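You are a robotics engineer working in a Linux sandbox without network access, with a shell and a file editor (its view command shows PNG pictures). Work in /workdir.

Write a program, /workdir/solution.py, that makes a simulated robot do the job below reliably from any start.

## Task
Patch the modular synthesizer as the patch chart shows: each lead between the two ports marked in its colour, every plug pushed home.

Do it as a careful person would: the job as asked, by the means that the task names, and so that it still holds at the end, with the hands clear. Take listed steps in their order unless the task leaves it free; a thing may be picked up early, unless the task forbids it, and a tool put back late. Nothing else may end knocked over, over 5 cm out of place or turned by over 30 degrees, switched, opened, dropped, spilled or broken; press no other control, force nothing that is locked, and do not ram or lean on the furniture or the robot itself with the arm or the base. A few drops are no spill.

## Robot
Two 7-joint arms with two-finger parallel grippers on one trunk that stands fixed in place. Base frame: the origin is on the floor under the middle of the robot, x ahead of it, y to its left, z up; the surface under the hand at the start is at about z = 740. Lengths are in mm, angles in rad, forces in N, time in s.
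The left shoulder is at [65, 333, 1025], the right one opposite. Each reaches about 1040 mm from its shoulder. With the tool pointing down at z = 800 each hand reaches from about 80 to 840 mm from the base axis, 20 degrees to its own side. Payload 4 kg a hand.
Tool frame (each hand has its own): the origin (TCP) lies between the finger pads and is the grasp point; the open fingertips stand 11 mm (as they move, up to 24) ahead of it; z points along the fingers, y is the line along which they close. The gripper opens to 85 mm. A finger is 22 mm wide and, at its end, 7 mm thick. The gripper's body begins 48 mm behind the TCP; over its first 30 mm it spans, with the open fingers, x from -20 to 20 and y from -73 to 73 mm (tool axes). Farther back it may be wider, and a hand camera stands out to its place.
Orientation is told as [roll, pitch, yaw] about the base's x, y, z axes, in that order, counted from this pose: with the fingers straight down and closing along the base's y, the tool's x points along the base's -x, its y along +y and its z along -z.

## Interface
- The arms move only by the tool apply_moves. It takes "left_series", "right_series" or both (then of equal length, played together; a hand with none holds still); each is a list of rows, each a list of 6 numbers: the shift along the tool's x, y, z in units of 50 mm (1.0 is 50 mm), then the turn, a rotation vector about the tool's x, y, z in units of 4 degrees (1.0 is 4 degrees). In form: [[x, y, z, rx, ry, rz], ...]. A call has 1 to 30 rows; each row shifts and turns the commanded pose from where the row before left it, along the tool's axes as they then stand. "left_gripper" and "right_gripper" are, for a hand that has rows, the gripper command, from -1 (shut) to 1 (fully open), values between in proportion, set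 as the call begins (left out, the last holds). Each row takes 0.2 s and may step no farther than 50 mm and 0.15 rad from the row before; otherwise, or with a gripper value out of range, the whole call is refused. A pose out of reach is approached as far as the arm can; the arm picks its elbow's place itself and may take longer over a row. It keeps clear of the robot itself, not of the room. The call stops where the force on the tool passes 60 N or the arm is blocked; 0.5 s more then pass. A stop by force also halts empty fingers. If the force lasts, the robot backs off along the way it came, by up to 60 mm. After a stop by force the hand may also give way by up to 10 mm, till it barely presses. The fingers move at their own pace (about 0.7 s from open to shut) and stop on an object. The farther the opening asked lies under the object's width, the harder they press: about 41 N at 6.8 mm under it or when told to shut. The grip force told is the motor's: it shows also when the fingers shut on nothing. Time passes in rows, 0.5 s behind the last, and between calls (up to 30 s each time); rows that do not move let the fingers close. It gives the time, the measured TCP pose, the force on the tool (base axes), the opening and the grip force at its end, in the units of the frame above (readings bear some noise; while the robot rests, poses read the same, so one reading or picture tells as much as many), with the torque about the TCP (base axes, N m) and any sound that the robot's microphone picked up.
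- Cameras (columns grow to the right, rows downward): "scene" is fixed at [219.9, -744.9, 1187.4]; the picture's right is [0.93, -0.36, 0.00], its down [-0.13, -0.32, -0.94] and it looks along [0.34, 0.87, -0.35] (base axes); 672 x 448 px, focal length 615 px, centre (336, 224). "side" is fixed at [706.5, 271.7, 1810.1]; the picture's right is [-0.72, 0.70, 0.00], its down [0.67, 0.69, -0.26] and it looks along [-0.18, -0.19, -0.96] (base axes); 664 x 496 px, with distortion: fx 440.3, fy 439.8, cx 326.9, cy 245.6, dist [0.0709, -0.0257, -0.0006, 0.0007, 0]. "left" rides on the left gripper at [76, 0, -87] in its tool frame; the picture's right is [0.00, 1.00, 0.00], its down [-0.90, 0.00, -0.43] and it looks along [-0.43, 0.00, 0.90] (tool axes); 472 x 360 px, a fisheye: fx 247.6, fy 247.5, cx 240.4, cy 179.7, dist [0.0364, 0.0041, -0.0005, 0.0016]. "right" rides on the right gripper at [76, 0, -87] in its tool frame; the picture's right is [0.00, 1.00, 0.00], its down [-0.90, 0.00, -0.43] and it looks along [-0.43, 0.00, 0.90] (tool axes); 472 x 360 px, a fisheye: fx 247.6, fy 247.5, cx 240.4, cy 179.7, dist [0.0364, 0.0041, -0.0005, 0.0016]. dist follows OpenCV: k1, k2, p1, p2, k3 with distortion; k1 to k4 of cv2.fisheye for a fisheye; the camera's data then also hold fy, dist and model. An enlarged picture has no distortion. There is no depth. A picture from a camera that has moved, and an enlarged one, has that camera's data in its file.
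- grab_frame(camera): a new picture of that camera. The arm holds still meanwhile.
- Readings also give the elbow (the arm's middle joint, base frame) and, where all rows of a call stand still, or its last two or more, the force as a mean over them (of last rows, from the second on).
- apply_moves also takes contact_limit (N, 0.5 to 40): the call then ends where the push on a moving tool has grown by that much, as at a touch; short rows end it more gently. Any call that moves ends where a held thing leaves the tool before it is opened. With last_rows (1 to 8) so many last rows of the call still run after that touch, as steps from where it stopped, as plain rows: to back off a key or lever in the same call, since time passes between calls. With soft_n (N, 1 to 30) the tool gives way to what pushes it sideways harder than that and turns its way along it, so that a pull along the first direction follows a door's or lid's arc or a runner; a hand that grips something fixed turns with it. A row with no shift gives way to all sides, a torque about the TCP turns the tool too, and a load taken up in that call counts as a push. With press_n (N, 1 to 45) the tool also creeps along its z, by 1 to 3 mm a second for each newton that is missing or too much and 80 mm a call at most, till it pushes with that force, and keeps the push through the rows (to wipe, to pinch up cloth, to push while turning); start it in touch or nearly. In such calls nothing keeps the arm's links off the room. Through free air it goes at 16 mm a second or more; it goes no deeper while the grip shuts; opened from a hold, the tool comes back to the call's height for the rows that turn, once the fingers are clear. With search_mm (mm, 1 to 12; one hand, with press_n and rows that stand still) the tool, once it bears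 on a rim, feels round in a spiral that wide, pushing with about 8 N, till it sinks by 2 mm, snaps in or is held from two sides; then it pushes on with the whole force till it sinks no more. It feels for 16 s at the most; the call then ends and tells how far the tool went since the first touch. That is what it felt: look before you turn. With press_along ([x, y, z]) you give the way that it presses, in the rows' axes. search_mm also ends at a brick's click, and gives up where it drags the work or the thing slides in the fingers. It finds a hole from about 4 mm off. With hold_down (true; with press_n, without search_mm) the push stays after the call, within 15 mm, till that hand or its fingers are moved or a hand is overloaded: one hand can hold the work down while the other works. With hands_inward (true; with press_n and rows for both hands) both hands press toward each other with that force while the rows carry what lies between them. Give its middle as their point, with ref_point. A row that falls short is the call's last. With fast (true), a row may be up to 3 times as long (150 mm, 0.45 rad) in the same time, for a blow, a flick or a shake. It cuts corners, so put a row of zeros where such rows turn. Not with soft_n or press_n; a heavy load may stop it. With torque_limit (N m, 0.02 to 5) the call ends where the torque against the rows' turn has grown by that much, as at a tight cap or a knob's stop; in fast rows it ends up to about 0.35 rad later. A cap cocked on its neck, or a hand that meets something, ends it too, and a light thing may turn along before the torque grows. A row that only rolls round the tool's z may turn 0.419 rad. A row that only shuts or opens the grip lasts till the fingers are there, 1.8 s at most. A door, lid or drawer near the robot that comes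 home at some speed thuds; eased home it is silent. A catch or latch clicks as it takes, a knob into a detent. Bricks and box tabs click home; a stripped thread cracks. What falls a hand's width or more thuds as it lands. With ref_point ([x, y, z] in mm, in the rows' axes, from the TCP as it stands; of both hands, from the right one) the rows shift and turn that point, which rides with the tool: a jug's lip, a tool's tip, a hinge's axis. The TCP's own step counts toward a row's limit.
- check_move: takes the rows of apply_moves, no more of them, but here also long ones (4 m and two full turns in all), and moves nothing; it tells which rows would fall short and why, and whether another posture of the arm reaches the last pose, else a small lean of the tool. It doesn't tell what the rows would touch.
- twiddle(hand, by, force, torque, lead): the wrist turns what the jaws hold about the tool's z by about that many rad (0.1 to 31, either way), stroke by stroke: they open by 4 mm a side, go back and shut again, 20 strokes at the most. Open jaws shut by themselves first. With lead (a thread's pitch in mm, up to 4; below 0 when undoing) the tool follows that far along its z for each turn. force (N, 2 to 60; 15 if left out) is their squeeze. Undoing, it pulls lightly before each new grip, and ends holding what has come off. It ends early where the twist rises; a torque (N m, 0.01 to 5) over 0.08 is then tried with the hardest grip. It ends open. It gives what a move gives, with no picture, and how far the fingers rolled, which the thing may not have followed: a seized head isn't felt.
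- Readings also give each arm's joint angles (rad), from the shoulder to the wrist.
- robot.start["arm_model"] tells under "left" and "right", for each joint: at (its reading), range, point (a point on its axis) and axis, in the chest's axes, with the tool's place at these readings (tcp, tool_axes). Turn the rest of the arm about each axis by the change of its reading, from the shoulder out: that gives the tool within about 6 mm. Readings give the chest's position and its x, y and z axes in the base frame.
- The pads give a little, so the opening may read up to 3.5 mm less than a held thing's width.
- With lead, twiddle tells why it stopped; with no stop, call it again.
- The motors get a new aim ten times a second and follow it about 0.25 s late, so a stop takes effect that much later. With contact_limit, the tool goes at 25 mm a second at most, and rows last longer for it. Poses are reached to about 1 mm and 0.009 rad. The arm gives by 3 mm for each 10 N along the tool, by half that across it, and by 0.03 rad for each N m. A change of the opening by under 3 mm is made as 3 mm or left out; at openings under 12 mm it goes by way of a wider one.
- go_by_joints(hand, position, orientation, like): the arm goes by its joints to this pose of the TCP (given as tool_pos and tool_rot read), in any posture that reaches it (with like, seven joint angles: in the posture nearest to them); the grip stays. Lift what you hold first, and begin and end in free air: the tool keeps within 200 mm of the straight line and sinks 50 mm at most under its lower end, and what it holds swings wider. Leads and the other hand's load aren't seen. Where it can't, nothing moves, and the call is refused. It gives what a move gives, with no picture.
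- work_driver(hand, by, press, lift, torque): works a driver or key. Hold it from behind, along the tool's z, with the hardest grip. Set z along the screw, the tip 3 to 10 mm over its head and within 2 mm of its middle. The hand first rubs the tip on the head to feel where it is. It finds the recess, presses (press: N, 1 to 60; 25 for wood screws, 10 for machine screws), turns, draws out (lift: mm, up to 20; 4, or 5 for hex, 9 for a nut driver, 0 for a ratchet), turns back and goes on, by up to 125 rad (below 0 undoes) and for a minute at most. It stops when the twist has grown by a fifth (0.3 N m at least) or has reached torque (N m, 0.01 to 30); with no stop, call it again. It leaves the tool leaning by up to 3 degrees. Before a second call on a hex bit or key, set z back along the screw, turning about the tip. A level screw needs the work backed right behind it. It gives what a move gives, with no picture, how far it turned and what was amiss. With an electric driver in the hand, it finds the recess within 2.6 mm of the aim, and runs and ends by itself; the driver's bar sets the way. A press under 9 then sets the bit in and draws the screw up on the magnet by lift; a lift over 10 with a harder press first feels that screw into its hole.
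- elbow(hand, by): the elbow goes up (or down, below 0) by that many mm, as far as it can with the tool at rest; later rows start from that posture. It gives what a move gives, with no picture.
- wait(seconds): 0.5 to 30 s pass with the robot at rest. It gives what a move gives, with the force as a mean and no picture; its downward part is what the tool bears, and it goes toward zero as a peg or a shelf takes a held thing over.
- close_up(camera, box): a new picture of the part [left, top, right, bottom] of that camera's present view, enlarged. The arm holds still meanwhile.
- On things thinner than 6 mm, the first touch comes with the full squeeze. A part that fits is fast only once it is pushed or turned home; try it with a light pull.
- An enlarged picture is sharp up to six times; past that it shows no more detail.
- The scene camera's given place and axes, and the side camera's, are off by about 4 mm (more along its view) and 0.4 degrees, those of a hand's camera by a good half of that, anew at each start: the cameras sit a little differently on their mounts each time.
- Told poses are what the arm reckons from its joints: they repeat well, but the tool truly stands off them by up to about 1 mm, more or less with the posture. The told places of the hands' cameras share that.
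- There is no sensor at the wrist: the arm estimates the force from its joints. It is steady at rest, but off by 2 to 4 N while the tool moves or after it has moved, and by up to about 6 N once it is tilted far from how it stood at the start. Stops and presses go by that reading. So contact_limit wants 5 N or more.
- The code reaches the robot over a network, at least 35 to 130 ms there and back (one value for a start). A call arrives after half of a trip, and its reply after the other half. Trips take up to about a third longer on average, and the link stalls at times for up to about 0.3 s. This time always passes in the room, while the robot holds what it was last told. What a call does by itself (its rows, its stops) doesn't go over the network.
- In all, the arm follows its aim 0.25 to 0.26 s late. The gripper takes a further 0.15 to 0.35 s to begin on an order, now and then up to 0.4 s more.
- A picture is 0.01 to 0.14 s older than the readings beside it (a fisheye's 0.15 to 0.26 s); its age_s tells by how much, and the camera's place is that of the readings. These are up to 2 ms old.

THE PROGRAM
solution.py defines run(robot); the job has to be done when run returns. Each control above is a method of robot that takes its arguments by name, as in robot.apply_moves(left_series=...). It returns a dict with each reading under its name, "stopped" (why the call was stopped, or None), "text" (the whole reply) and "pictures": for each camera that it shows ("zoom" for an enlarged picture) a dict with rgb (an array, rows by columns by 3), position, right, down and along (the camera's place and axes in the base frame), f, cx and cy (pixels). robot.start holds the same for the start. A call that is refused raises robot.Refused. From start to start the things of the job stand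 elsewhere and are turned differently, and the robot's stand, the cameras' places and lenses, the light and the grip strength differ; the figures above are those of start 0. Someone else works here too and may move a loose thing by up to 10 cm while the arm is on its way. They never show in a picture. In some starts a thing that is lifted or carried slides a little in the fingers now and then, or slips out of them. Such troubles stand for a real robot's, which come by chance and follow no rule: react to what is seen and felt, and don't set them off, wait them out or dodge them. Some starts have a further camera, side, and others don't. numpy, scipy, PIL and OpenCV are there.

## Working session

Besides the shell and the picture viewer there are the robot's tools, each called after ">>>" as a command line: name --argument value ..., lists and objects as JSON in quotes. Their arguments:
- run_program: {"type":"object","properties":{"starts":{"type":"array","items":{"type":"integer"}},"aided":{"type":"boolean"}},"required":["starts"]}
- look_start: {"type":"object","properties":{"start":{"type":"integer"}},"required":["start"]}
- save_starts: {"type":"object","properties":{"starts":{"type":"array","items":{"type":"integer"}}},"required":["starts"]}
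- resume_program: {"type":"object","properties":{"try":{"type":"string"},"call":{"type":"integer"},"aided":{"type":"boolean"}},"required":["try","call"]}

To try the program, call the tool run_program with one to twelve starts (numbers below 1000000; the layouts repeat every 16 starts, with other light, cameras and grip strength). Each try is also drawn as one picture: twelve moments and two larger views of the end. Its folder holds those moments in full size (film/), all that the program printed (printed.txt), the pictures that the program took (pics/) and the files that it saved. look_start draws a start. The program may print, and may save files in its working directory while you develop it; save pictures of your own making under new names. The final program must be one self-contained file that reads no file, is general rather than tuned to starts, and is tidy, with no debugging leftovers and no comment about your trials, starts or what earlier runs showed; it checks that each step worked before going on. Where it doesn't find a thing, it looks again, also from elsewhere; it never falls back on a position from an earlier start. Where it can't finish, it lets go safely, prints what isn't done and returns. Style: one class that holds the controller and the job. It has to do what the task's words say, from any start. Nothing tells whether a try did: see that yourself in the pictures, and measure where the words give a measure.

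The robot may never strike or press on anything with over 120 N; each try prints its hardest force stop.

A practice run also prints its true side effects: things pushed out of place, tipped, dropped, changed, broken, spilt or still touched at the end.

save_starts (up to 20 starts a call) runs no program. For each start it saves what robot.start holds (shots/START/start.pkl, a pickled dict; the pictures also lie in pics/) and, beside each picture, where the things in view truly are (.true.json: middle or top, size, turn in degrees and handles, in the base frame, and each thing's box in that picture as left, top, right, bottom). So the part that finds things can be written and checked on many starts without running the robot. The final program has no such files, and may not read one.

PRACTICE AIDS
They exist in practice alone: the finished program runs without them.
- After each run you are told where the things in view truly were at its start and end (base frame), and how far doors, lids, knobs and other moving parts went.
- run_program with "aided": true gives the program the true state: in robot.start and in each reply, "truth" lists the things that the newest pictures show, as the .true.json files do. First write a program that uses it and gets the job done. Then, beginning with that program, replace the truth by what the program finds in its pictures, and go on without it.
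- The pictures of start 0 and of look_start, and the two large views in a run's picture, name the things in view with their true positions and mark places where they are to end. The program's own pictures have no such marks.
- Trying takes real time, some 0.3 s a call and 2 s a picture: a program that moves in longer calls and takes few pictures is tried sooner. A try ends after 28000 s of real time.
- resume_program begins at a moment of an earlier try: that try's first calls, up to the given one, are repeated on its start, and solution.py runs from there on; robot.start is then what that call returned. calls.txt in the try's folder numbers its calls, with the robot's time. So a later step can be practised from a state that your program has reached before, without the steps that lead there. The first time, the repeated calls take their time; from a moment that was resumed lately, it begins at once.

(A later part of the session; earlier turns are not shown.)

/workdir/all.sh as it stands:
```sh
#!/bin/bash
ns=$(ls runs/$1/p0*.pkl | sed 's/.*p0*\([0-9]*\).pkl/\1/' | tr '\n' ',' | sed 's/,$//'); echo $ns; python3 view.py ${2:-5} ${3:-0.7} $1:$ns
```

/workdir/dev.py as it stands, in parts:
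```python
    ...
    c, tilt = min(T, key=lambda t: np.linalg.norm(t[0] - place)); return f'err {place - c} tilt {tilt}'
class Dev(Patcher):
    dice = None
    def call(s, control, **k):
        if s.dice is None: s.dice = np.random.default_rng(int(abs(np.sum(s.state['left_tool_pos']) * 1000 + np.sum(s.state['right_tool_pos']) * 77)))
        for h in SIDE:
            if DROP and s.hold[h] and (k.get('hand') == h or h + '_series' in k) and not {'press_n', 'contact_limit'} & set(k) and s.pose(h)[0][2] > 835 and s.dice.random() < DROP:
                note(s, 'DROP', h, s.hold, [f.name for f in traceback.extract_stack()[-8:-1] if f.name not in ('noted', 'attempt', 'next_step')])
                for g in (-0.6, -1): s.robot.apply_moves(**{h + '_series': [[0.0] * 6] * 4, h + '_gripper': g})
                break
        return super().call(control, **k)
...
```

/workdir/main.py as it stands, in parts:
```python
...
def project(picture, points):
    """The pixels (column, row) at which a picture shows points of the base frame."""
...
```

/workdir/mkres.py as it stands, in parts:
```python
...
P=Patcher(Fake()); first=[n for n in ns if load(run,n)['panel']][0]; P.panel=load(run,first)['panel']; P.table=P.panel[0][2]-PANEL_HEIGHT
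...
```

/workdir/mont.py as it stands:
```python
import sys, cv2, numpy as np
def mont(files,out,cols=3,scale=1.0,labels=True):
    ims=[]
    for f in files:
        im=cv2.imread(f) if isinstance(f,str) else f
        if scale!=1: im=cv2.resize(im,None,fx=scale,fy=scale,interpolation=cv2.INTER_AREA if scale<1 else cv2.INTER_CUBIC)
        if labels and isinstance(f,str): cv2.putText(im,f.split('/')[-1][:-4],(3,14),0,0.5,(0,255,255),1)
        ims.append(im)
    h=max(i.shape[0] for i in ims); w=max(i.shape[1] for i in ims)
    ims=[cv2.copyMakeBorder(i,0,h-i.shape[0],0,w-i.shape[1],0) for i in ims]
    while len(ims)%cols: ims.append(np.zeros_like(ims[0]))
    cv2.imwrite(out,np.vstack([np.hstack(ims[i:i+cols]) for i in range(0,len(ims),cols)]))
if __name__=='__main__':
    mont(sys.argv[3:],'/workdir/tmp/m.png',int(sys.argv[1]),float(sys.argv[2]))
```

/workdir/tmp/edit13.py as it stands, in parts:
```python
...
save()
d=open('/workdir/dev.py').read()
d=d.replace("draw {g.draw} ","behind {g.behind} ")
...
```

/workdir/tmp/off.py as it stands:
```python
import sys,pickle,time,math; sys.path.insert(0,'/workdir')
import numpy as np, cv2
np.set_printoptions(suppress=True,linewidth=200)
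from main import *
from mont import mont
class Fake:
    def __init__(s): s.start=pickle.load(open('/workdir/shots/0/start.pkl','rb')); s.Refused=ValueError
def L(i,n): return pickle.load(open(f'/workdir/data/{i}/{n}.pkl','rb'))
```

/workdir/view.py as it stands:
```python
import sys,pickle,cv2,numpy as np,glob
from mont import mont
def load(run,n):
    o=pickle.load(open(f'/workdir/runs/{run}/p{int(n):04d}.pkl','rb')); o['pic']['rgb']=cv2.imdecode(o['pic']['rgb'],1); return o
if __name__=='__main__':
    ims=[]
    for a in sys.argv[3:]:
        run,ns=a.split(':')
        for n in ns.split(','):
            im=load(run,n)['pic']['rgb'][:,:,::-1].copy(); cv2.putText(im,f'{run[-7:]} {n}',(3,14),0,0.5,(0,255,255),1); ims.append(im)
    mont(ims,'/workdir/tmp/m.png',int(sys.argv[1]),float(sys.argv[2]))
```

View /workdir/tmp/m2.png

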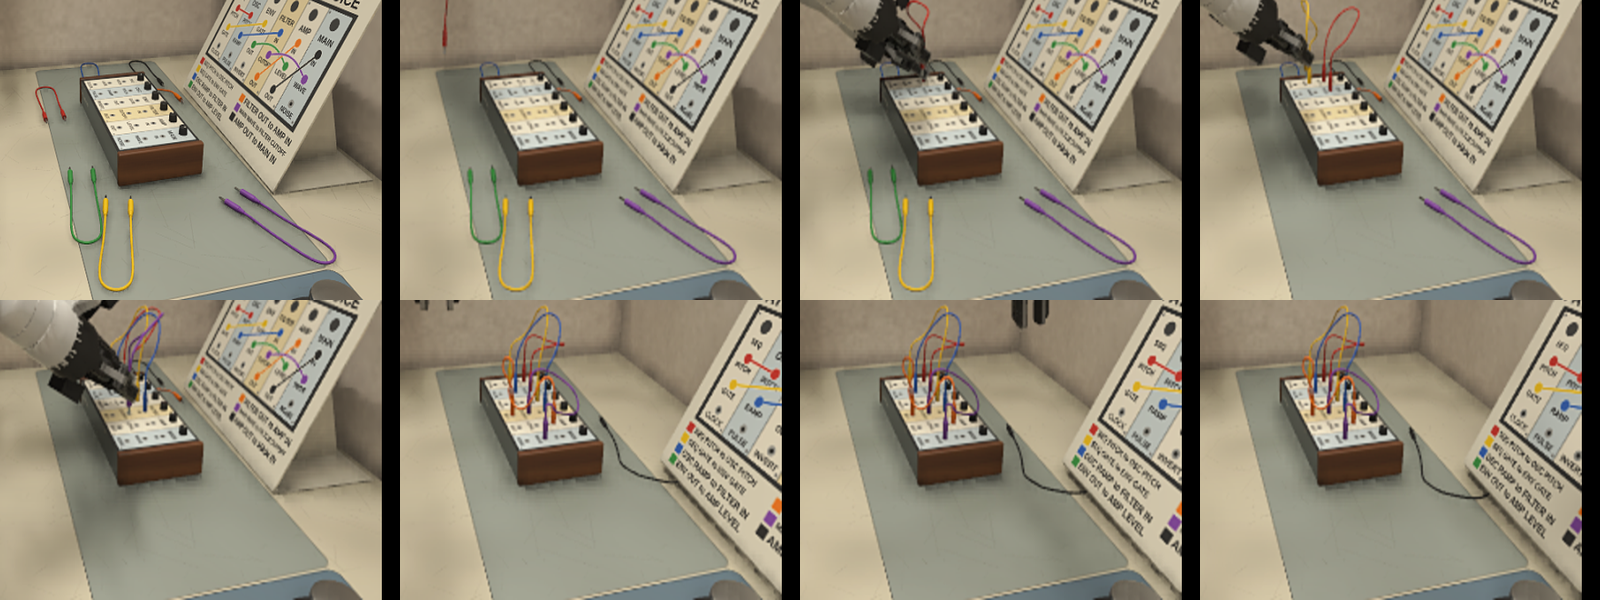

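```bash
cd /workdir; sed -n 465,570p runs/049_start8006/log.txt | cut -c1-125 | grep -v "^[0-9]* t.* go_by" | head -75; ls runs/049_start8006/p03[5-9]*.pkl runs/049_start8006/p04[0-6]*.pkl | xargs -n1 basename | tr '\n' ' '
```

```text
## STEP orange {'left': None, 'right': None}
359 close_up {'camera': 'left', 'box': [47, 3, 267, 210]}
## lying orange 100 0.89 [774.7 225.1 744.5] no truth; 0.87 [814.4 227.9 744.5] no truth;
## grasp c13.3 behind 0.0 [814.4 227.9] lean[-8.  8.]
360 t691 apply |l n6 [796.7 231.1 863.9] w19.6 F[ 3.  0. -0.] q[ 0.2  1.1  0.4  0.6  2.6 -1.3  1.6] el[ 437.  262. 1198.] 
361 close_up {'camera': 'left', 'box': [158, 59, 330, 208]}
## lying orange 20 0.90 [814.8 228.6 744.5] no truth;
## grasp c32.2 behind 0.0 [814.8 228.6] lean[-8.  8.]
362 t693 apply |l n4 [811.1 230.6 815.3] w19.6 F[1. 0. 1.] q[ 0.2  1.2  0.4  0.5  2.6 -1.3  1.6] el[ 453.  264. 1161.] 
363 t695 apply |l n9 [810.1 230.9 779.5] w19.6 F[2. 0. 0.] q[ 0.2  1.3  0.4  0.6  2.6 -1.2  1.6] el[ 456.  261. 1148.] 
364 t696 apply |l n1 [810.5 231.5 775.1] w19.6 F[ 1. -0.  0.] q[ 0.2  1.3  0.4  0.6  2.6 -1.2  1.6] el[ 457.  261. 1146.] 
365 t698 apply |l n17 [810.8 231.1 766.8] w16.8 F[1. 1. 3.] q[ 0.2  1.3  0.4  0.6  2.6 -1.2  1.6] el[ 458.  260. 1142.] stopp
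366 t700 apply |l n11 [810.6 231.2 766.8] w16.8 F[ 0. -0.  4.] q[ 0.2  1.3  0.5  0.6  2.6 -1.2  1.6] el[ 458.  260. 1141.] st
367 t701 apply |l n2 [810.7 231.2 766.9] w16.8 F[ 1. -1.  3.] q[ 0.2  1.3  0.5  0.6  2.6 -1.2  1.6] el[ 458.  260. 1142.] 
## touch -0.6
368 t702 apply |l n1 [810.7 231.1 766.9] w8.8 F[ 1. -0.  3.] q[ 0.2  1.3  0.5  0.6  2.6 -1.2  1.6] el[ 458.  260. 1142.] 
369 t704 apply |l n8 [811.2 231.4 826.4] w8.8 F[0. 2. 0.] q[ 0.2  1.2  0.5  0.5  2.6 -1.3  1.5] el[ 452.  264. 1163.] 
370 t708 apply |l n17 [ 812.   322.2 1164.5] w8.8 F[0. 0. 0.] q[ 0.1  0.7  0.5  0.6  2.6 -1.3  1.7] el[ 343.  296. 1334.] 
## STEP orange {'left': 'across', 'right': None}
374 t728 apply |r n4 [ 354.7 -102.7  869.7] w40.8 F[-2.  1.  2.] q[ 0.1  0.6  0.3  2.4  1.7 -1.1 -0.1] el[ 313. -308. 1360.] 
375 close_up {'camera': 'right', 'box': [235, 18, 404, 161]}
376 t730 apply |r n4 [ 444.6 -102.8  870.9] w40.8 F[0. 1. 3.] q[ 0.1  0.7  0.3  2.1  1.8 -1.2 -0.4] el[ 334. -301. 1343.] 
377 close_up {'camera': 'right', 'box': [79, 20, 248, 162]}
## dangling [436.5  18.1 886.1] lean [ -8.  -12.2] 0.92 no truth
380 close_up {'camera': 'right', 'box': [175, 127, 293, 250]}
381 t737 apply |r n6 [447.9  11.9 903.3] w40.8 F[-0.  2.  2.] q[ 0.4  1.   0.2  1.1  2.3 -1.8 -1. ] el[ 387. -184. 1247.] 
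382 t738 apply |r n1 [447.7  12.  903.2] w8.8 F[-0.  2.  2.] q[ 0.4  1.   0.2  1.1  2.3 -1.8 -1. ] el[ 386. -184. 1247.] 
## STEP orange {'left': 'across', 'right': 'upright'}
385 t745 apply |l n8 [ 399.   125.1 1014.9] w8.8 F[-1.  1.  1.] q[ 0.7  0.2  0.8  2.   2.2 -1.2 -1. ] el[ 147.  270. 1432.] |
386 t747 apply |l n9 [400.1  27.2 881.8] w8.8 F[0. 2. 2.] q[ 0.4  0.8  0.5  2.2  1.5 -1.4 -0.2] el[ 335.  206. 1318.] |r n9 [
387 t748 apply |l n1 [400.1  27.2 881.8] w39.6 F[0. 2. 2.] q[ 0.4  0.8  0.5  2.2  1.5 -1.4 -0.2] el[ 335.  206. 1318.] 
388 t750 apply |l n6 [400.  105.1 890. ] w39.6 F[1. 1. 1.] q[ 0.4  0.7  0.6  2.2  1.8 -1.4 -0.3] el[ 312.  237. 1349.] 
389 t752 wait 
## STEP orange {'left': None, 'right': 'upright'}
390 t754 apply |l n3 [355.1 103.3 870. ] w39.6 F[-0.  2.  2.] q[ 0.4  0.7  0.6  2.4  1.7 -1.4 -0.1] el[ 320.  233. 1341.] 
391 close_up {'camera': 'left', 'box': [77, 18, 247, 161]}
392 t755 apply |l n4 [445.7 103.3 869.3] w39.6 F[-1.  1.  0.] q[ 0.4  0.8  0.6  2.1  1.7 -1.4 -0.3] el[ 341.  228. 1321.] 
393 close_up {'camera': 'left', 'box': [235, 17, 405, 161]}
## dangling [364.1  -8.7 854.7] lean [ 8.4 21.2] 0.91 no truth
396 close_up {'camera': 'left', 'box': [174, 150, 290, 232]}
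397 t762 apply |l n6 [357.7  -3.4 875.1] w39.6 F[2. 2. 0.] q[ 1.4  0.5  0.9  2.4  1.2 -0.6 -0.6] el[  94.  136. 1397.] MARGIN
398 t764 apply |l n1 [357.7  -3.3 875.2] w8.8 F[2. 2. 0.] q[ 1.4  0.5  0.9  2.4  1.2 -0.6 -0.6] el[  94.  136. 1397.] MARGIN 
## STEP orange {'left': 'upright', 'right': 'upright'}
401 t770 apply |l n7 [449.5  74.4 954.3] w8.8 F[3. 2. 2.] q[ 0.5  0.3  0.4  2.4  1.1 -0.8 -0.5] el[ 181.  273. 1424.] MARGIN 
406 close_up {'camera': 'left', 'box': [78, 103, 346, 233]}
## register left (3, 2) 3.4 [616.6  79.7 788.6] [ 0.1 -0. ]
## azimuth -10
408 t784 apply |l n4 [603.9  82.2 858. ] w8.8 F[ 0.  1. -1.] q[ 0.8  0.7  0.3  2.2 -0.4 -0.6 -0.1] el[ 253.  125. 1338.] 
409 close_up {'camera': 'left', 'box': [181, 167, 307, 293]}
## ahead orange -1.75
410 t786 apply |l n3 [606.   81.1 841.3] w8.8 F[1. 2. 0.] q[ 0.8  0.8  0.3  2.1 -0.4 -0.6 -0.1] el[ 264.  120. 1327.] 
411 t790 apply |l n5 [606.5  80.5 817.5] w8.8 F[1. 2. 1.] q[ 0.8  0.8  0.3  2.1 -0.4 -0.7 -0.1] el[ 281.  103. 1302.] the lef
412 t791 wait 
## press 30 search True off [ 2.7 -1.1 -0.9]
413 t793 apply |l n5 [605.7  80.8 817.2] w8.8 F[ 1.  2. 19.] q[ 0.8  0.9  0.3  2.2 -0.4 -0.8 -0.2] el[ 284.  100. 1296.] 
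414 t794 apply |l n5 [606.   80.7 817.3] w8.8 F[ 0.  2. 13.] q[ 0.8  0.9  0.3  2.2 -0.4 -0.7 -0.2] el[ 283.  101. 1298.] 
415 t796 apply |l n1 [606.   80.7 817.4] w19.6 F[2. 0. 0.] q[ 0.8  0.9  0.3  2.2 -0.4 -0.7 -0.2] el[ 283.  101. 1299.] 
416 t798 apply |l n4 [572.8  86.3 850.1] w19.6 F[ 2.  1. -2.] q[ 0.9  0.7  0.3  2.2 -0.4 -0.7 -0.1] el[ 246.  121. 1339.] 
418 close_up {'camera': 'left', 'box': [197, 124, 291, 228]}
## standing (3, 2) orange 0.78 2.5 1.0
## STEP orange {'left': None, 'right': 'upright'}
423 close_up {'camera': 'right', 'box': [77, 114, 321, 280]}
## register right (4, 0) 2.9 [685.6  31.2 789.3] [0.1 0.1]
## azimuth 35
425 t815 apply |r n4 [675.2  23.6 859.3] w8.8 F[ 1. -1.  2.] q[ 0.6  0.8  0.3  1.8  0.5 -0.5 -0.5] el[ 312. -151. 1310.] 
426 close_up {'camera': 'right', 'box': [165, 156, 315, 303]}
## ahead orange 2.0
427 t817 apply |r n3 [674.8  23.3 841.7] w8.8 F[ 2. -1.  2.] q[ 0.6  0.8  0.2  1.8  0.5 -0.5 -0.5] el[ 321. -151. 1302.] 
428 t821 apply |r n5 [674.1  23.8 817.8] w8.8 F[2. 1. 6.] q[ 0.6  0.9  0.3  1.8  0.4 -0.6 -0.5] el[ 332. -135. 1280.] the rig
429 t823 wait 
## press 30 search True off [-1.1  0.2 -1.3]
430 t824 apply |r n5 [673.7  23.5 817.6] w8.8 F[-1. -2. 14.] q[ 0.6  0.9  0.3  1.8  0.4 -0.6 -0.4] el[ 333. -133. 1277.] 
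431 t826 apply |r n5 [673.8  23.5 817.6] w8.8 F[-0. -1. 12.] q[ 0.6  0.9  0.3  1.8  0.4 -0.6 -0.4] el[ 333. -133. 1278.] 
432 t828 apply |r n1 [673.6  24.3 817.5] w19.6 F[2. 2. 3.] q[ 0.6  0.9  0.3  1.8  0.4 -0.6 -0.4] el[ 332. -133. 1278.] 
433 t829 apply |r n4 [649.8   4.2 851.2] w19.6 F[ 2. -2.  3.] q[ 0.6  0.8  0.3  1.9  0.5 -0.6 -0.5] el[ 308. -158. 1318.] 
p0353.pkl p0359.pkl p0361.pkl p0375.pkl p0377.pkl p0380.pkl p0391.pkl p0393.pkl p0396.pkl p0406.pkl p0409.pkl p0418.pkl p0423.pkl p0426.pkl p0435.pkl p0440.pkl p0443.pkl p0446.pkl p0449.pkl p0452.pkl p0455.pkl p0458.pkl p0461.pkl p0464.pkl p0467.pkl 
```

```bash
cd /workdir; python3 view.py 4 0.9 049_start8006:361,406,423,440,443,446,455,458
```

```text
(no output)
```

View /workdir/tmp/m.png

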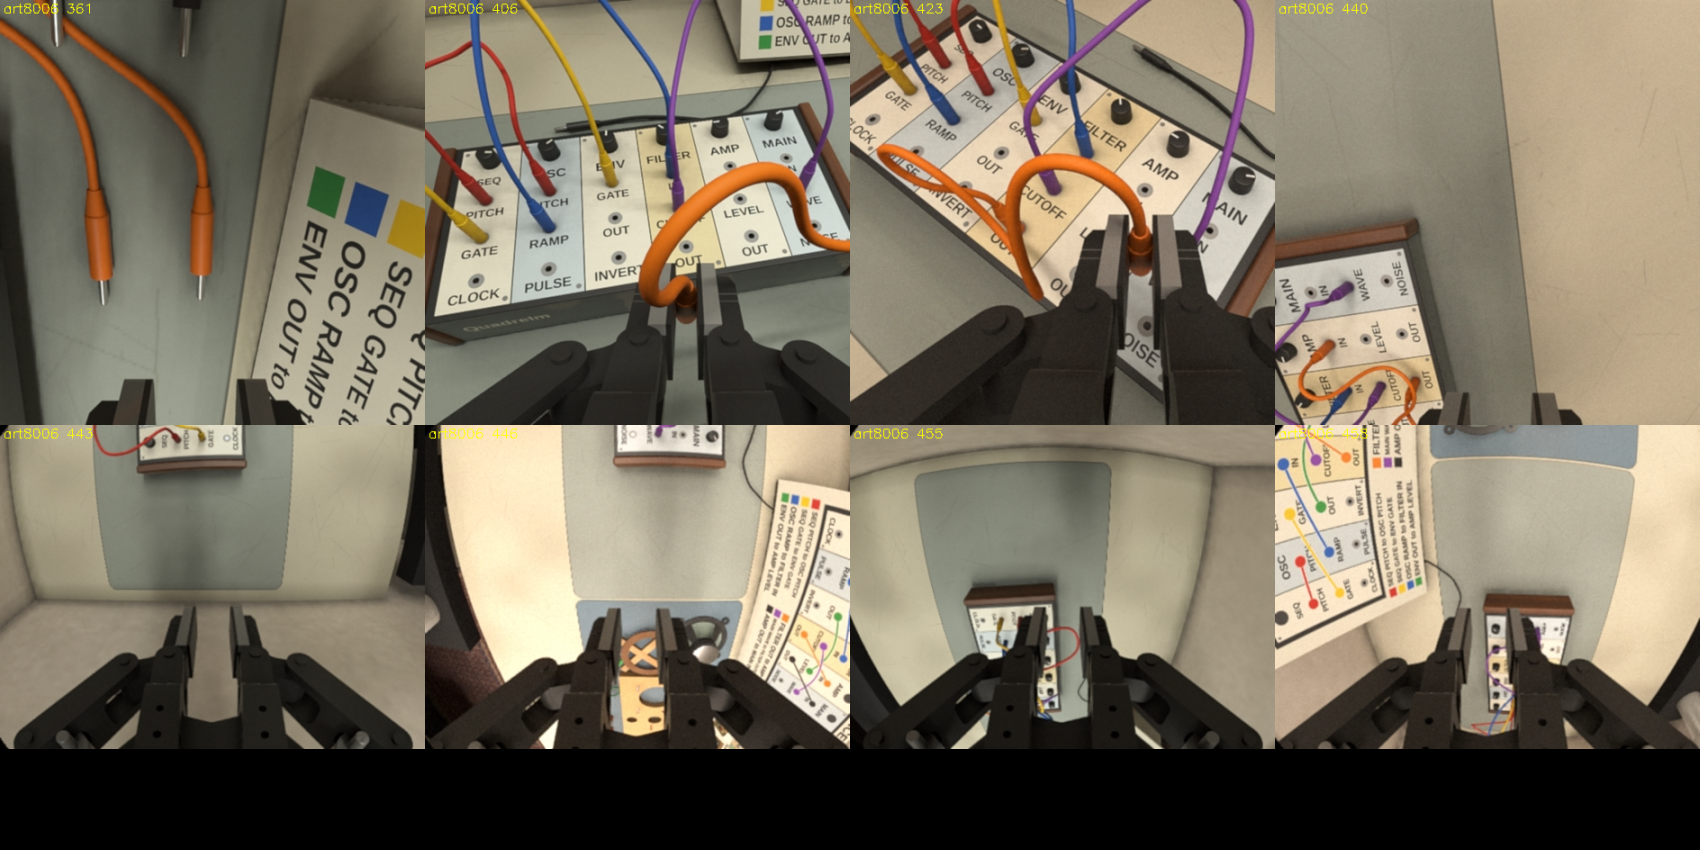

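```bash
cd /workdir; grep -A4 "^127 " runs/049_start8006/log.txt | cut -c1-110; for r in 038_start5014 046_start7014 039_start6006 039_start6022 049_start8006; do echo $r $(awk '/STEP orange/{f=1} f&&/## grasp/{print; n++} n==2{exit}' runs/$r/log.txt | tail -1) $(awk '/STEP yellow/{f=1} f&&/## grasp/{print; n++} n==2{exit}' runs/$r/log.txt | tail -1); done
cat > tmp/sc.py <<'E'
import sys,glob,cv2; sys.path.insert(0,'/workdir/tmp')
from mont import mont
ims=[]
for f in sorted(glob.glob(f'/workdir/runs/{sys.argv[1]}/s[0-9]*.png')):
    im=cv2.imread(f); im=cv2.resize(im,(420,int(420*im.shape[0]/im.shape[1])),interpolation=cv2.INTER_AREA); cv2.putText(im,f[-7:-4],(3,14),0,0.5,(0,255,255),1); ims.append(im)
mont(ims,'/workdir/tmp/m.png',4,1.0)
E
python3 - <<'E'
s=open('/workdir/dev.py').read()
if 'def scene' not in s:
    s=s.replace("class Dev(Patcher):\n","""def scene(P, low, high):
    o = P.robot.grab_frame(camera='scene')['pictures']['scene'] if not hasattr(P, 'sc') else P.sc; P.sc = o
    px = project(o, np.array(list(itertools.product(*zip(low, high))), float)); a, b = np.maximum(px.min(0), 0), np.minimum(px.max(0), np.array(o['rgb'].shape[1::-1]) - 1)
    cv2.imwrite(f's{P.robot.n:03d}.png', P.robot.close_up(camera='scene', box=[int(v) for v in (*a, *b)])['pictures']['zoom']['rgb'][:, :, ::-1])
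class Dev(Patcher):
""")
    open('/workdir/dev.py','w').write(s)
E
python3 mkres.py 049_start8006 127 "['yellow']" "look = lambda: scene(P, [420, -260, 740], [720, 40, 800])
p, a = P.pose('right'); look()
for z in (30, 60, 100, 140, 180, 220, 260, 300, 340, 400):
    P.move('right', p + z * UP, a, step=25); look()
P.call('wait', seconds=10); look()"
```

```text
127 t242 apply |r n1 [ 600.6 -115.7  766.5] w8.8 F[2. 1. 1.] q[ 0.7  1.   0.5  1.3  2.6 -1.   1.3] el[ 342. -1
128 t244 apply |r n8 [ 599.9 -114.8  826.7] w8.8 F[0. 1. 1.] q[ 0.7  0.9  0.6  1.3  2.6 -1.1  1.3] el[ 324. -1
129 t248 apply |r n16 [ 599.  -117.5 1164.3] w8.8 F[ 2. -0.  1.] q[ 0.6  0.7  0.7  0.6  2.7 -1.9  1.1] el[ 283
130 t250 go_by |r n0 [ 420.6 -115.9 1165.1] w8.8 F[ 1. -1. -1.] q[ 1.2  0.3  1.   1.2  2.9 -1.7  1. ] el[ 123.
## STEP yellow {'left': None, 'right': 'across'}
038_start5014 ## grasp c35.1 behind 0.0 [814.5 230.8] lean[-8. 8.] ## grasp c7.9 behind 0.0 [ 600. -114.5] lean[0. 0.]
046_start7014 ## grasp c33.6 behind 0.0 [814.6 231.2] lean[-8. 8.] ## grasp c7.6 behind 0.0 [ 599.7 -114.8] lean[0. 0.]
039_start6006 ## grasp c0.6 behind 0.0 [ 418.6 -123.7] lean[ 0. -0.] ## grasp c7.3 behind 0.0 [ 599.6 -112. ] lean[ 0. -0.]
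039_start6022 ## grasp c0.7 behind 0.0 [519.4 -12. ] lean[ 0. -0.] ## grasp c6.9 behind 0.0 [ 599.2 -113.8] lean[0. 0.]
049_start8006 ## grasp c32.2 behind 0.0 [814.8 228.6] lean[-8. 8.] ## grasp c7.4 behind 0.0 [ 599.7 -115.4] lean[0. 0.]
```

>>> resume_program --try "049_start8006" --call 127

```text
start 8006: the program ran to its end; ended at 268 s after 26 calls; force stops 0; side effects: ms yellow b is still touched; picture: runs/054_start8006/film.png
truly, at the start (base frame, mm): red lead middle [518.0, 298.0, 742.0]; red plug middle [501.0, 204.0, 744.0], turned 38.0 degrees; red plug middle [541.0, 205.0, 744.0], turned 146.0 degrees; yellow lead middle [555.0, -198.0, 742.0]; yellow plug middle [561.0, -102.0, 744.0], turned 142.0 degrees; yellow plug middle [600.0, -113.0, 744.0], turned 16.0 degrees; blue lead middle [646.0, 425.0, 742.0]; blue plug middle [614.0, 334.0, 744.0], turned 29.0 degrees; blue plug middle [654.0, 329.0, 744.0], turned 137.0 degrees; green lead middle [527.0, -108.0, 742.0]; green plug middle [520.0, -12.0, 744.0], turned 154.0 degrees; green plug middle [560.0, -17.0, 744.0], turned 27.0 degrees; orange lead middle [755.0, 304.0, 742.0]; orange plug middle [776.0, 226.0, 744.0], turned 25.0 degrees; orange plug middle [816.0, 229.0, 744.0], turned 159.0 degrees; purple lead middle [814.0, -223.0, 742.0]
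truly, at the end (base frame, mm): red lead middle [710.0, 207.0, 881.0]; red plug middle [682.0, 176.0, 801.0], turned -157.0 degrees; red plug middle [681.0, 224.0, 801.0], turned 139.0 degrees; yellow lead middle [586.0, -191.0, 1022.0]; yellow plug middle [569.0, -192.0, 860.0], turned 56.0 degrees; yellow plug middle [601.0, -114.0, 1136.0], turned 163.0 degrees; blue lead middle [646.0, 425.0, 742.0]; blue plug middle [614.0, 334.0, 744.0], turned 29.0 degrees; blue plug middle [654.0, 329.0, 744.0], turned 137.0 degrees; green lead middle [527.0, -108.0, 742.0]; green plug middle [520.0, -12.0, 744.0], turned 148.0 degrees; green plug middle [560.0, -17.0, 744.0], turned 32.0 degrees; orange lead middle [755.0, 304.0, 742.0]; orange plug middle [776.0, 226.0, 744.0], turned 25.0 degrees; orange plug middle [816.0, 229.0, 744.0], turned 159.0 degrees; purple lead middle [814.0, -223.0, 742.0]
seated 12 sim 268.0 real 41
```

```bash
cd /workdir; python3 tmp/sc.py 054_start8006
```

```text
(no output)
```

View /workdir/tmp/m.png

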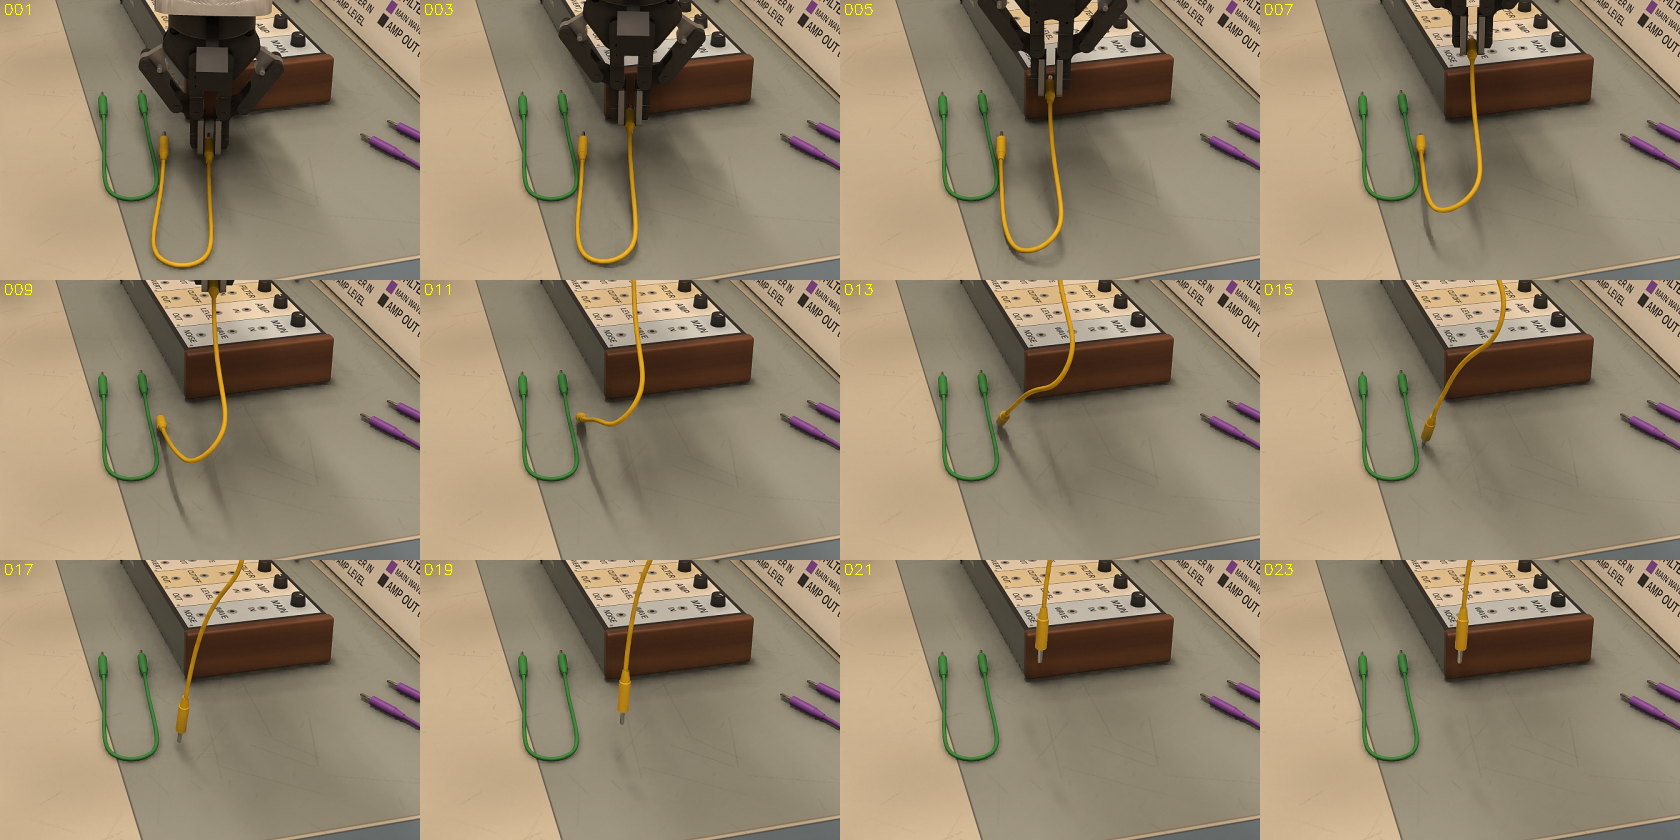

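```bash
cd /workdir; python3 mkres.py 049_start8006 129 "['yellow']" "look = lambda: scene(P, [380, -300, 740], [720, 40, 800])
look()
for z in range(7):
    P.call('wait', seconds=2); look()"
```

```text
(no output)
```

>>> resume_program --try "049_start8006" --call 129

```text
start 8006: the program ran to its end; ended at 267 s after 18 calls; force stops 0; side effects: ms yellow b is still touched; picture: runs/055_start8006/film.png
truly, at the start (base frame, mm): red lead middle [518.0, 298.0, 742.0]; red plug middle [501.0, 204.0, 744.0], turned 38.0 degrees; red plug middle [541.0, 205.0, 744.0], turned 146.0 degrees; yellow lead middle [555.0, -198.0, 742.0]; yellow plug middle [561.0, -102.0, 744.0], turned 142.0 degrees; yellow plug middle [600.0, -113.0, 744.0], turned 16.0 degrees; blue lead middle [646.0, 425.0, 742.0]; blue plug middle [614.0, 334.0, 744.0], turned 29.0 degrees; blue plug middle [654.0, 329.0, 744.0], turned 137.0 degrees; green lead middle [527.0, -108.0, 742.0]; green plug middle [520.0, -12.0, 744.0], turned 154.0 degrees; green plug middle [560.0, -17.0, 744.0], turned 27.0 degrees; orange lead middle [755.0, 304.0, 742.0]; orange plug middle [776.0, 226.0, 744.0], turned 25.0 degrees; orange plug middle [816.0, 229.0, 744.0], turned 159.0 degrees; purple lead middle [814.0, -223.0, 742.0]
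truly, at the end (base frame, mm): red lead middle [710.0, 207.0, 881.0]; red plug middle [682.0, 176.0, 801.0], turned -157.0 degrees; red plug middle [681.0, 224.0, 801.0], turned 139.0 degrees; yellow lead middle [585.0, -193.0, 1027.0]; yellow plug middle [569.0, -197.0, 864.0], turned 51.0 degrees; yellow plug middle [601.0, -115.0, 1143.0], turned 38.0 degrees; blue lead middle [646.0, 425.0, 742.0]; blue plug middle [614.0, 334.0, 744.0], turned 29.0 degrees; blue plug middle [654.0, 329.0, 744.0], turned 137.0 degrees; green lead middle [649.0, -335.0, 744.0]; green plug middle [738.0, -263.0, 745.0], turned 139.0 degrees; green plug middle [546.0, -385.0, 745.0], turned 125.0 degrees; orange lead middle [755.0, 304.0, 742.0]; orange plug middle [776.0, 226.0, 744.0], turned 25.0 degrees; orange plug middle [816.0, 229.0, 744.0], turned 159.0 degrees; purple lead middle [814.0, -223.0, 742.0]
seated 12 sim 267.2 real 28
```

```bash
cd /workdir; python3 tmp/sc.py 055_start8006
```

```text
(no output)
```

View /workdir/tmp/m.png

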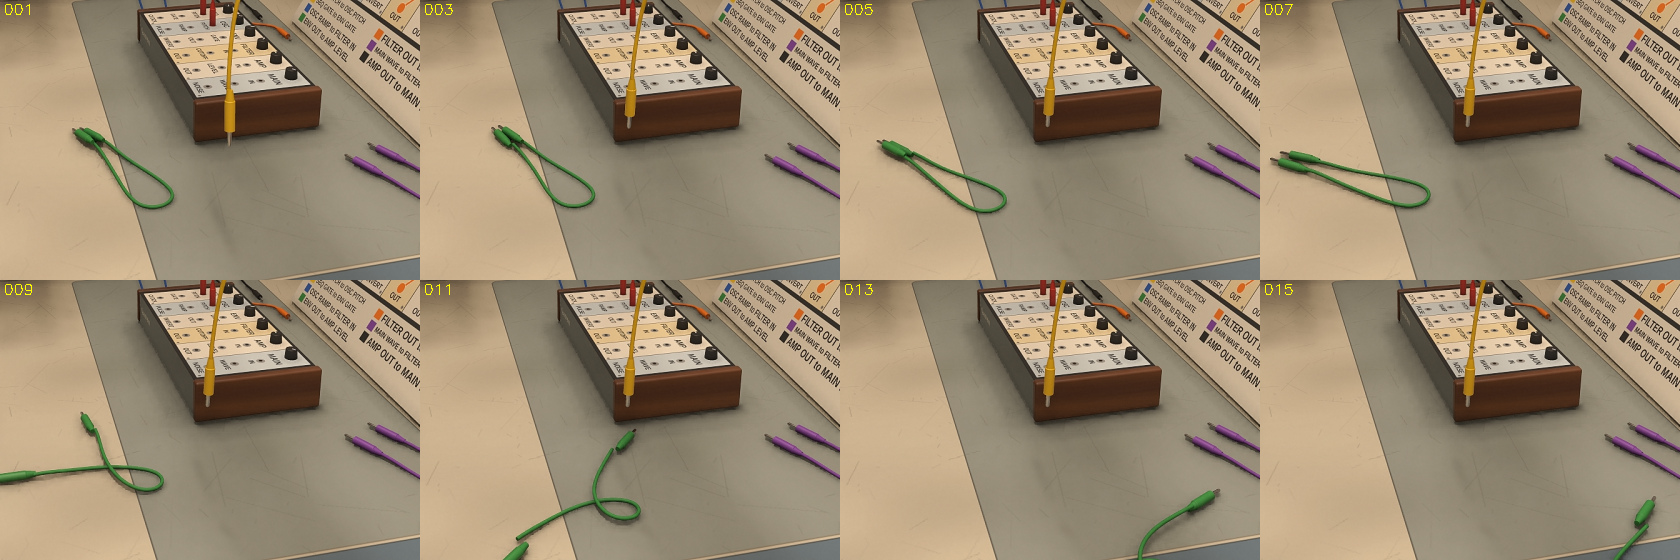

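```bash
cd /workdir; python3 mkres.py 049_start8006 128 "['yellow']" "look = lambda: scene(P, [380, -300, 740], [720, 40, 800])
p, a = P.pose('right'); look()
rows = P.rows({'right': (np.array([599, -117.5, 1165]), a)}, 30)['right']
P.call('apply_moves', right_series=rows[:7]); look()
P.call('apply_moves', right_series=rows[7:]); look()
for z in range(1):
    P.call('wait', seconds=5); look()"
```

```text
(no output)
```

>>> resume_program --try "049_start8006" --call 128

```text
start 8006: the program ran to its end; ended at 255 s after 10 calls; force stops 0; side effects: ms yellow b is still touched; picture: runs/056_start8006/film.png
truly, at the start (base frame, mm): red lead middle [518.0, 298.0, 742.0]; red plug middle [501.0, 204.0, 744.0], turned 38.0 degrees; red plug middle [541.0, 205.0, 744.0], turned 146.0 degrees; yellow lead middle [555.0, -198.0, 742.0]; yellow plug middle [561.0, -102.0, 744.0], turned 142.0 degrees; yellow plug middle [600.0, -113.0, 744.0], turned 16.0 degrees; blue lead middle [646.0, 425.0, 742.0]; blue plug middle [614.0, 334.0, 744.0], turned 29.0 degrees; blue plug middle [654.0, 329.0, 744.0], turned 137.0 degrees; green lead middle [527.0, -108.0, 742.0]; green plug middle [520.0, -12.0, 744.0], turned 154.0 degrees; green plug middle [560.0, -17.0, 744.0], turned 27.0 degrees; orange lead middle [755.0, 304.0, 742.0]; orange plug middle [776.0, 226.0, 744.0], turned 25.0 degrees; orange plug middle [816.0, 229.0, 744.0], turned 159.0 degrees; purple lead middle [814.0, -223.0, 742.0]
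truly, at the end (base frame, mm): red lead middle [710.0, 207.0, 881.0]; red plug middle [682.0, 176.0, 801.0], turned -157.0 degrees; red plug middle [681.0, 224.0, 801.0], turned 139.0 degrees; yellow lead middle [581.0, -194.0, 1024.0]; yellow plug middle [563.0, -193.0, 862.0], turned 54.0 degrees; yellow plug middle [597.0, -118.0, 1137.0], turned 171.0 degrees; blue lead middle [646.0, 425.0, 742.0]; blue plug middle [614.0, 334.0, 744.0], turned 29.0 degrees; blue plug middle [654.0, 329.0, 744.0], turned 137.0 degrees; green lead middle [527.0, -108.0, 742.0]; green plug middle [520.0, -12.0, 744.0], turned 150.0 degrees; green plug middle [560.0, -17.0, 744.0], turned 27.0 degrees; orange lead middle [755.0, 304.0, 742.0]; orange plug middle [776.0, 226.0, 744.0], turned 25.0 degrees; orange plug middle [816.0, 229.0, 744.0], turned 159.0 degrees; purple lead middle [814.0, -223.0, 742.0]
seated 12 sim 255.2 real 28
```

```bash
cd /workdir; python3 tmp/sc.py 056_start8006
```

```text
(no output)
```

View /workdir/tmp/m.png

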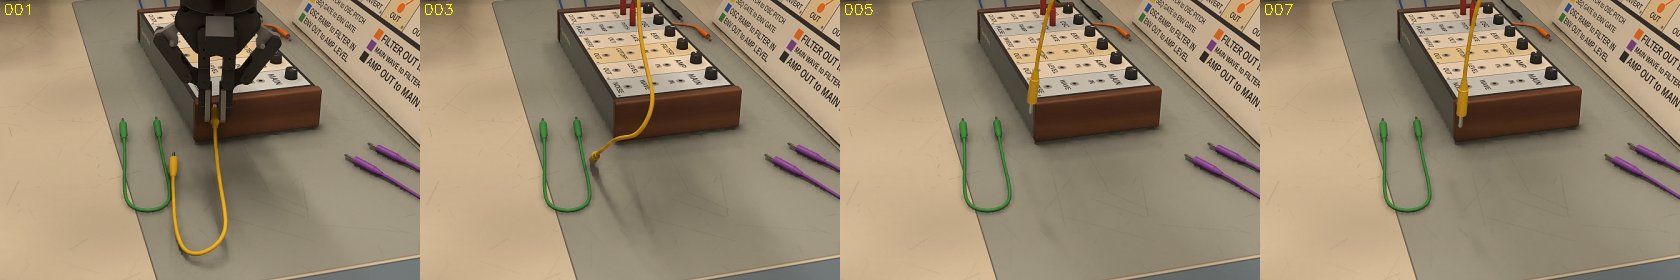

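```bash
cd /workdir; python3 mkres.py 049_start8006 127 "['yellow']" "look = lambda: scene(P, [440, -300, 740], [800, 20, 790])
p, a = P.pose('right')
P.move('right', p + 15 * UP, a, step=8)
for x in (30, 60, 90, 120):
    P.move('right', p + [x, -0.2 * x, 15], a, step=8); look()
for z in (100, 200, 300):
    P.move('right', p + [120, -24, z], a, step=12); look()
P.call('wait', seconds=10); look()"
```

```text
(no output)
```

>>> resume_program --try "049_start8006" --call 127

```text
start 8006: the program ran to its end; ended at 261 s after 20 calls; force stops 0; side effects: ms yellow b is still touched; picture: runs/057_start8006/film.png
truly, at the start (base frame, mm): red lead middle [518.0, 298.0, 742.0]; red plug middle [501.0, 204.0, 744.0], turned 38.0 degrees; red plug middle [541.0, 205.0, 744.0], turned 146.0 degrees; yellow lead middle [555.0, -198.0, 742.0]; yellow plug middle [561.0, -102.0, 744.0], turned 142.0 degrees; yellow plug middle [600.0, -113.0, 744.0], turned 16.0 degrees; blue lead middle [646.0, 425.0, 742.0]; blue plug middle [614.0, 334.0, 744.0], turned 29.0 degrees; blue plug middle [654.0, 329.0, 744.0], turned 137.0 degrees; green lead middle [527.0, -108.0, 742.0]; green plug middle [520.0, -12.0, 744.0], turned 154.0 degrees; green plug middle [560.0, -17.0, 744.0], turned 27.0 degrees; orange lead middle [755.0, 304.0, 742.0]; orange plug middle [776.0, 226.0, 744.0], turned 25.0 degrees; orange plug middle [816.0, 229.0, 744.0], turned 159.0 degrees; purple lead middle [814.0, -223.0, 742.0]
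truly, at the end (base frame, mm): red lead middle [710.0, 207.0, 881.0]; red plug middle [682.0, 176.0, 801.0], turned -157.0 degrees; red plug middle [681.0, 224.0, 801.0], turned 139.0 degrees; yellow lead middle [679.0, -215.0, 879.0]; yellow plug middle [615.0, -162.0, 758.0], turned 26.0 degrees; yellow plug middle [719.0, -139.0, 973.0], turned 158.0 degrees; blue lead middle [646.0, 425.0, 742.0]; blue plug middle [614.0, 334.0, 744.0], turned 29.0 degrees; blue plug middle [654.0, 329.0, 744.0], turned 137.0 degrees; green lead middle [527.0, -108.0, 742.0]; green plug middle [520.0, -12.0, 744.0], turned 154.0 degrees; green plug middle [560.0, -17.0, 744.0], turned 27.0 degrees; orange lead middle [755.0, 304.0, 742.0]; orange plug middle [776.0, 226.0, 744.0], turned 25.0 degrees; orange plug middle [816.0, 229.0, 744.0], turned 159.0 degrees; purple lead middle [814.0, -223.0, 742.0]
Traceback (most recent call last):
  File "solution.py", line 1558, in run
    P.move('right', p + [120, -24, z], a, step=12); look()
    ~~~~~~^^^^^^^^^^^^^^^^^^^^^^^^^^^^^^^^^^^^^^^^
  File "solution.py", line 358, in move
    self.move_together({hand: (place, self.pose(hand)[1] if axes is None else axes)}, step, opening)
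    ~~~~~~~~~~~~~~~~~~^^^^^^^^^^^^^^^^^^^^^^^^^^^^^^^^^^^^^^^^^^^^^^^^^^^^^^^^^^^^^^^^^^^^^^^^^^^^^^
  File "solution.py", line 355, in move_together
    self.swing(hand, *target, same_wrist=True)
    ~~~~~~~~~~^^^^^^^^^^^^^^^^^^^^^^^^^^^^^^^^
  File "solution.py", line 286, in swing
    raise RuntimeError(f"the {hand} arm found no way")
RuntimeError: the right arm found no way
seated 12 sim 260.7 real 30
```

```bash
cd /workdir; python3 tmp/sc.py 057_start8006
```

```text
(no output)
```

View /workdir/tmp/m.png

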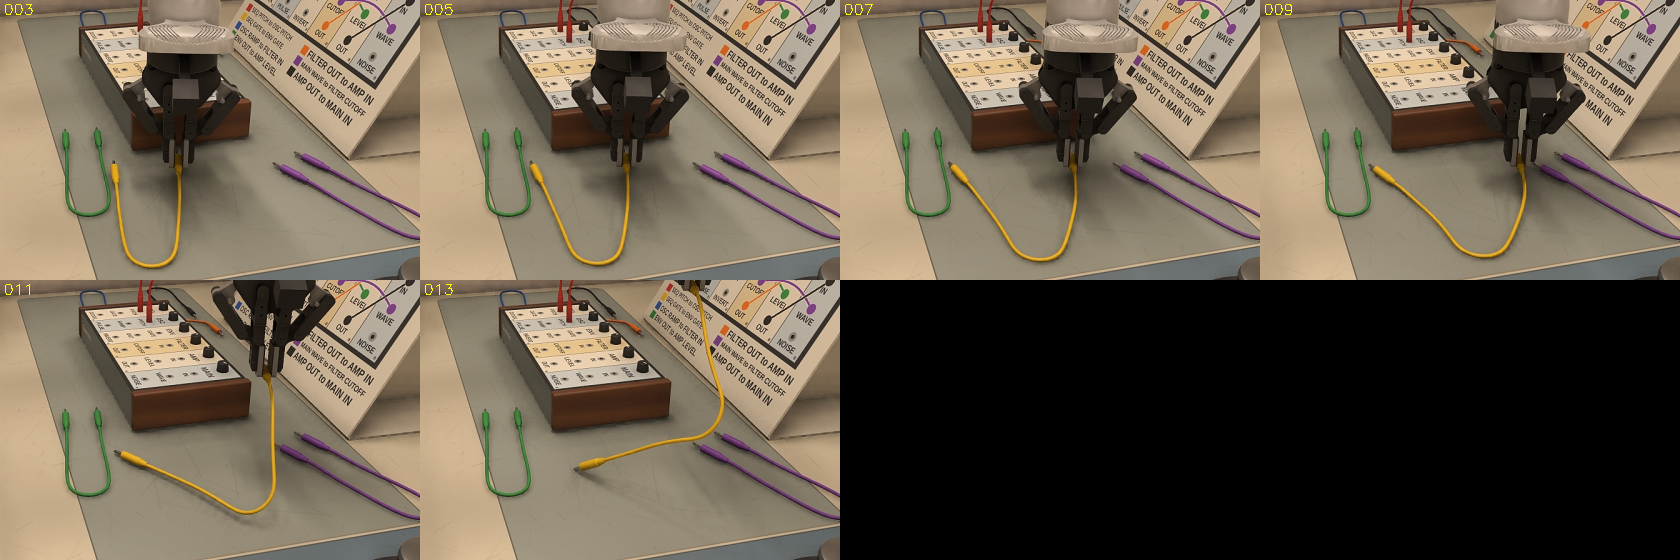

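```bash
cd /workdir; python3 mkres.py 049_start8006 368 "['orange','green','black']" "P.swing('right', [560, 260, 1010], pointing(30, 62))
box = around(np.array([760, 330, 760.]), [110, 110, 20])
look = lambda: P.zoom('right', box)
p, a = P.pose('left'); look()
P.move('left', p + 12 * UP, a, step=8)
for y in (20, 40, 60):
    P.move('left', p + [-0.1 * y, -y, 12], a, step=8); look()
for z, y in ((60, 60), (100, 50), (150, 30), (200, 10), (250, -10), (300, -40), (380, -80)):
    q = p + [-6, -y, z]; P.move('left', q, P.within_reach('left', q, a), step=10); look()
P.call('wait', seconds=10); look()"; sed -i "s/P.swing('right', \[560, 260, 1010\], pointing(30, 62))/P.swing('right', [560, 130, 1000], pointing(42, 32))/" solution.py
```

```text
(no output)
```

>>> resume_program --try "049_start8006" --call 368

```text
start 8006: the program ran to its end; ended at 754 s after 27 calls; force stops 0; side effects: ms orange b is still touched; picture: runs/058_start8006/film.png
truly, at the start (base frame, mm): red lead middle [518.0, 298.0, 742.0]; red plug middle [501.0, 204.0, 744.0], turned 38.0 degrees; red plug middle [541.0, 205.0, 744.0], turned 146.0 degrees; yellow lead middle [555.0, -198.0, 742.0]; yellow plug middle [561.0, -102.0, 744.0], turned 142.0 degrees; yellow plug middle [600.0, -113.0, 744.0], turned 16.0 degrees; blue lead middle [646.0, 425.0, 742.0]; blue plug middle [614.0, 334.0, 744.0], turned 29.0 degrees; blue plug middle [654.0, 329.0, 744.0], turned 137.0 degrees; green lead middle [527.0, -108.0, 742.0]; green plug middle [520.0, -12.0, 744.0], turned 154.0 degrees; green plug middle [560.0, -17.0, 744.0], turned 27.0 degrees; orange lead middle [755.0, 304.0, 742.0]; orange plug middle [776.0, 226.0, 744.0], turned 25.0 degrees;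 orange plug middle [816.0, 229.0, 744.0], turned 159.0 degrees; purple lead middle [814.0, -223.0, 742.0]
truly, at the end (base frame, mm): red lead middle [718.0, 208.0, 851.0]; red plug middle [682.0, 176.0, 801.0], turned -157.0 degrees; red plug middle [681.0, 224.0, 801.0], turned 138.0 degrees; yellow lead middle [676.0, 178.0, 888.0]; yellow plug middle [648.0, 224.0, 801.0], turned -24.0 degrees; yellow plug middle [683.0, 128.0, 801.0], turned 41.0 degrees; blue lead middle [738.0, 85.0, 829.0]; blue plug middle [663.0, 122.0, 794.0], turned 85.0 degrees; blue plug middle [684.0, 80.0, 801.0], turned 167.0 degrees; green lead middle [550.0, -547.0, 750.0]; green plug middle [517.0, -658.0, 746.0], turned -42.0 degrees; green plug middle [588.0, -440.0, 745.0], turned -28.0 degrees; orange lead middle [790.0, 371.0, 1011.0]; orange plug middle [779.0, 366.0, 856.0], turned 168.0 degrees; orange plug middle [817.0, 307.0, 1127.0], turned 178.0 degrees; purple lead middle [685.0, 32.0, 875.0]
seated 8 sim 753.8 real 64
```

```bash
cd /workdir; ./all.sh 058_start8006 4 0.85
```

```text
2,5,7,9,11,13,15,17,19,21,23,25
```

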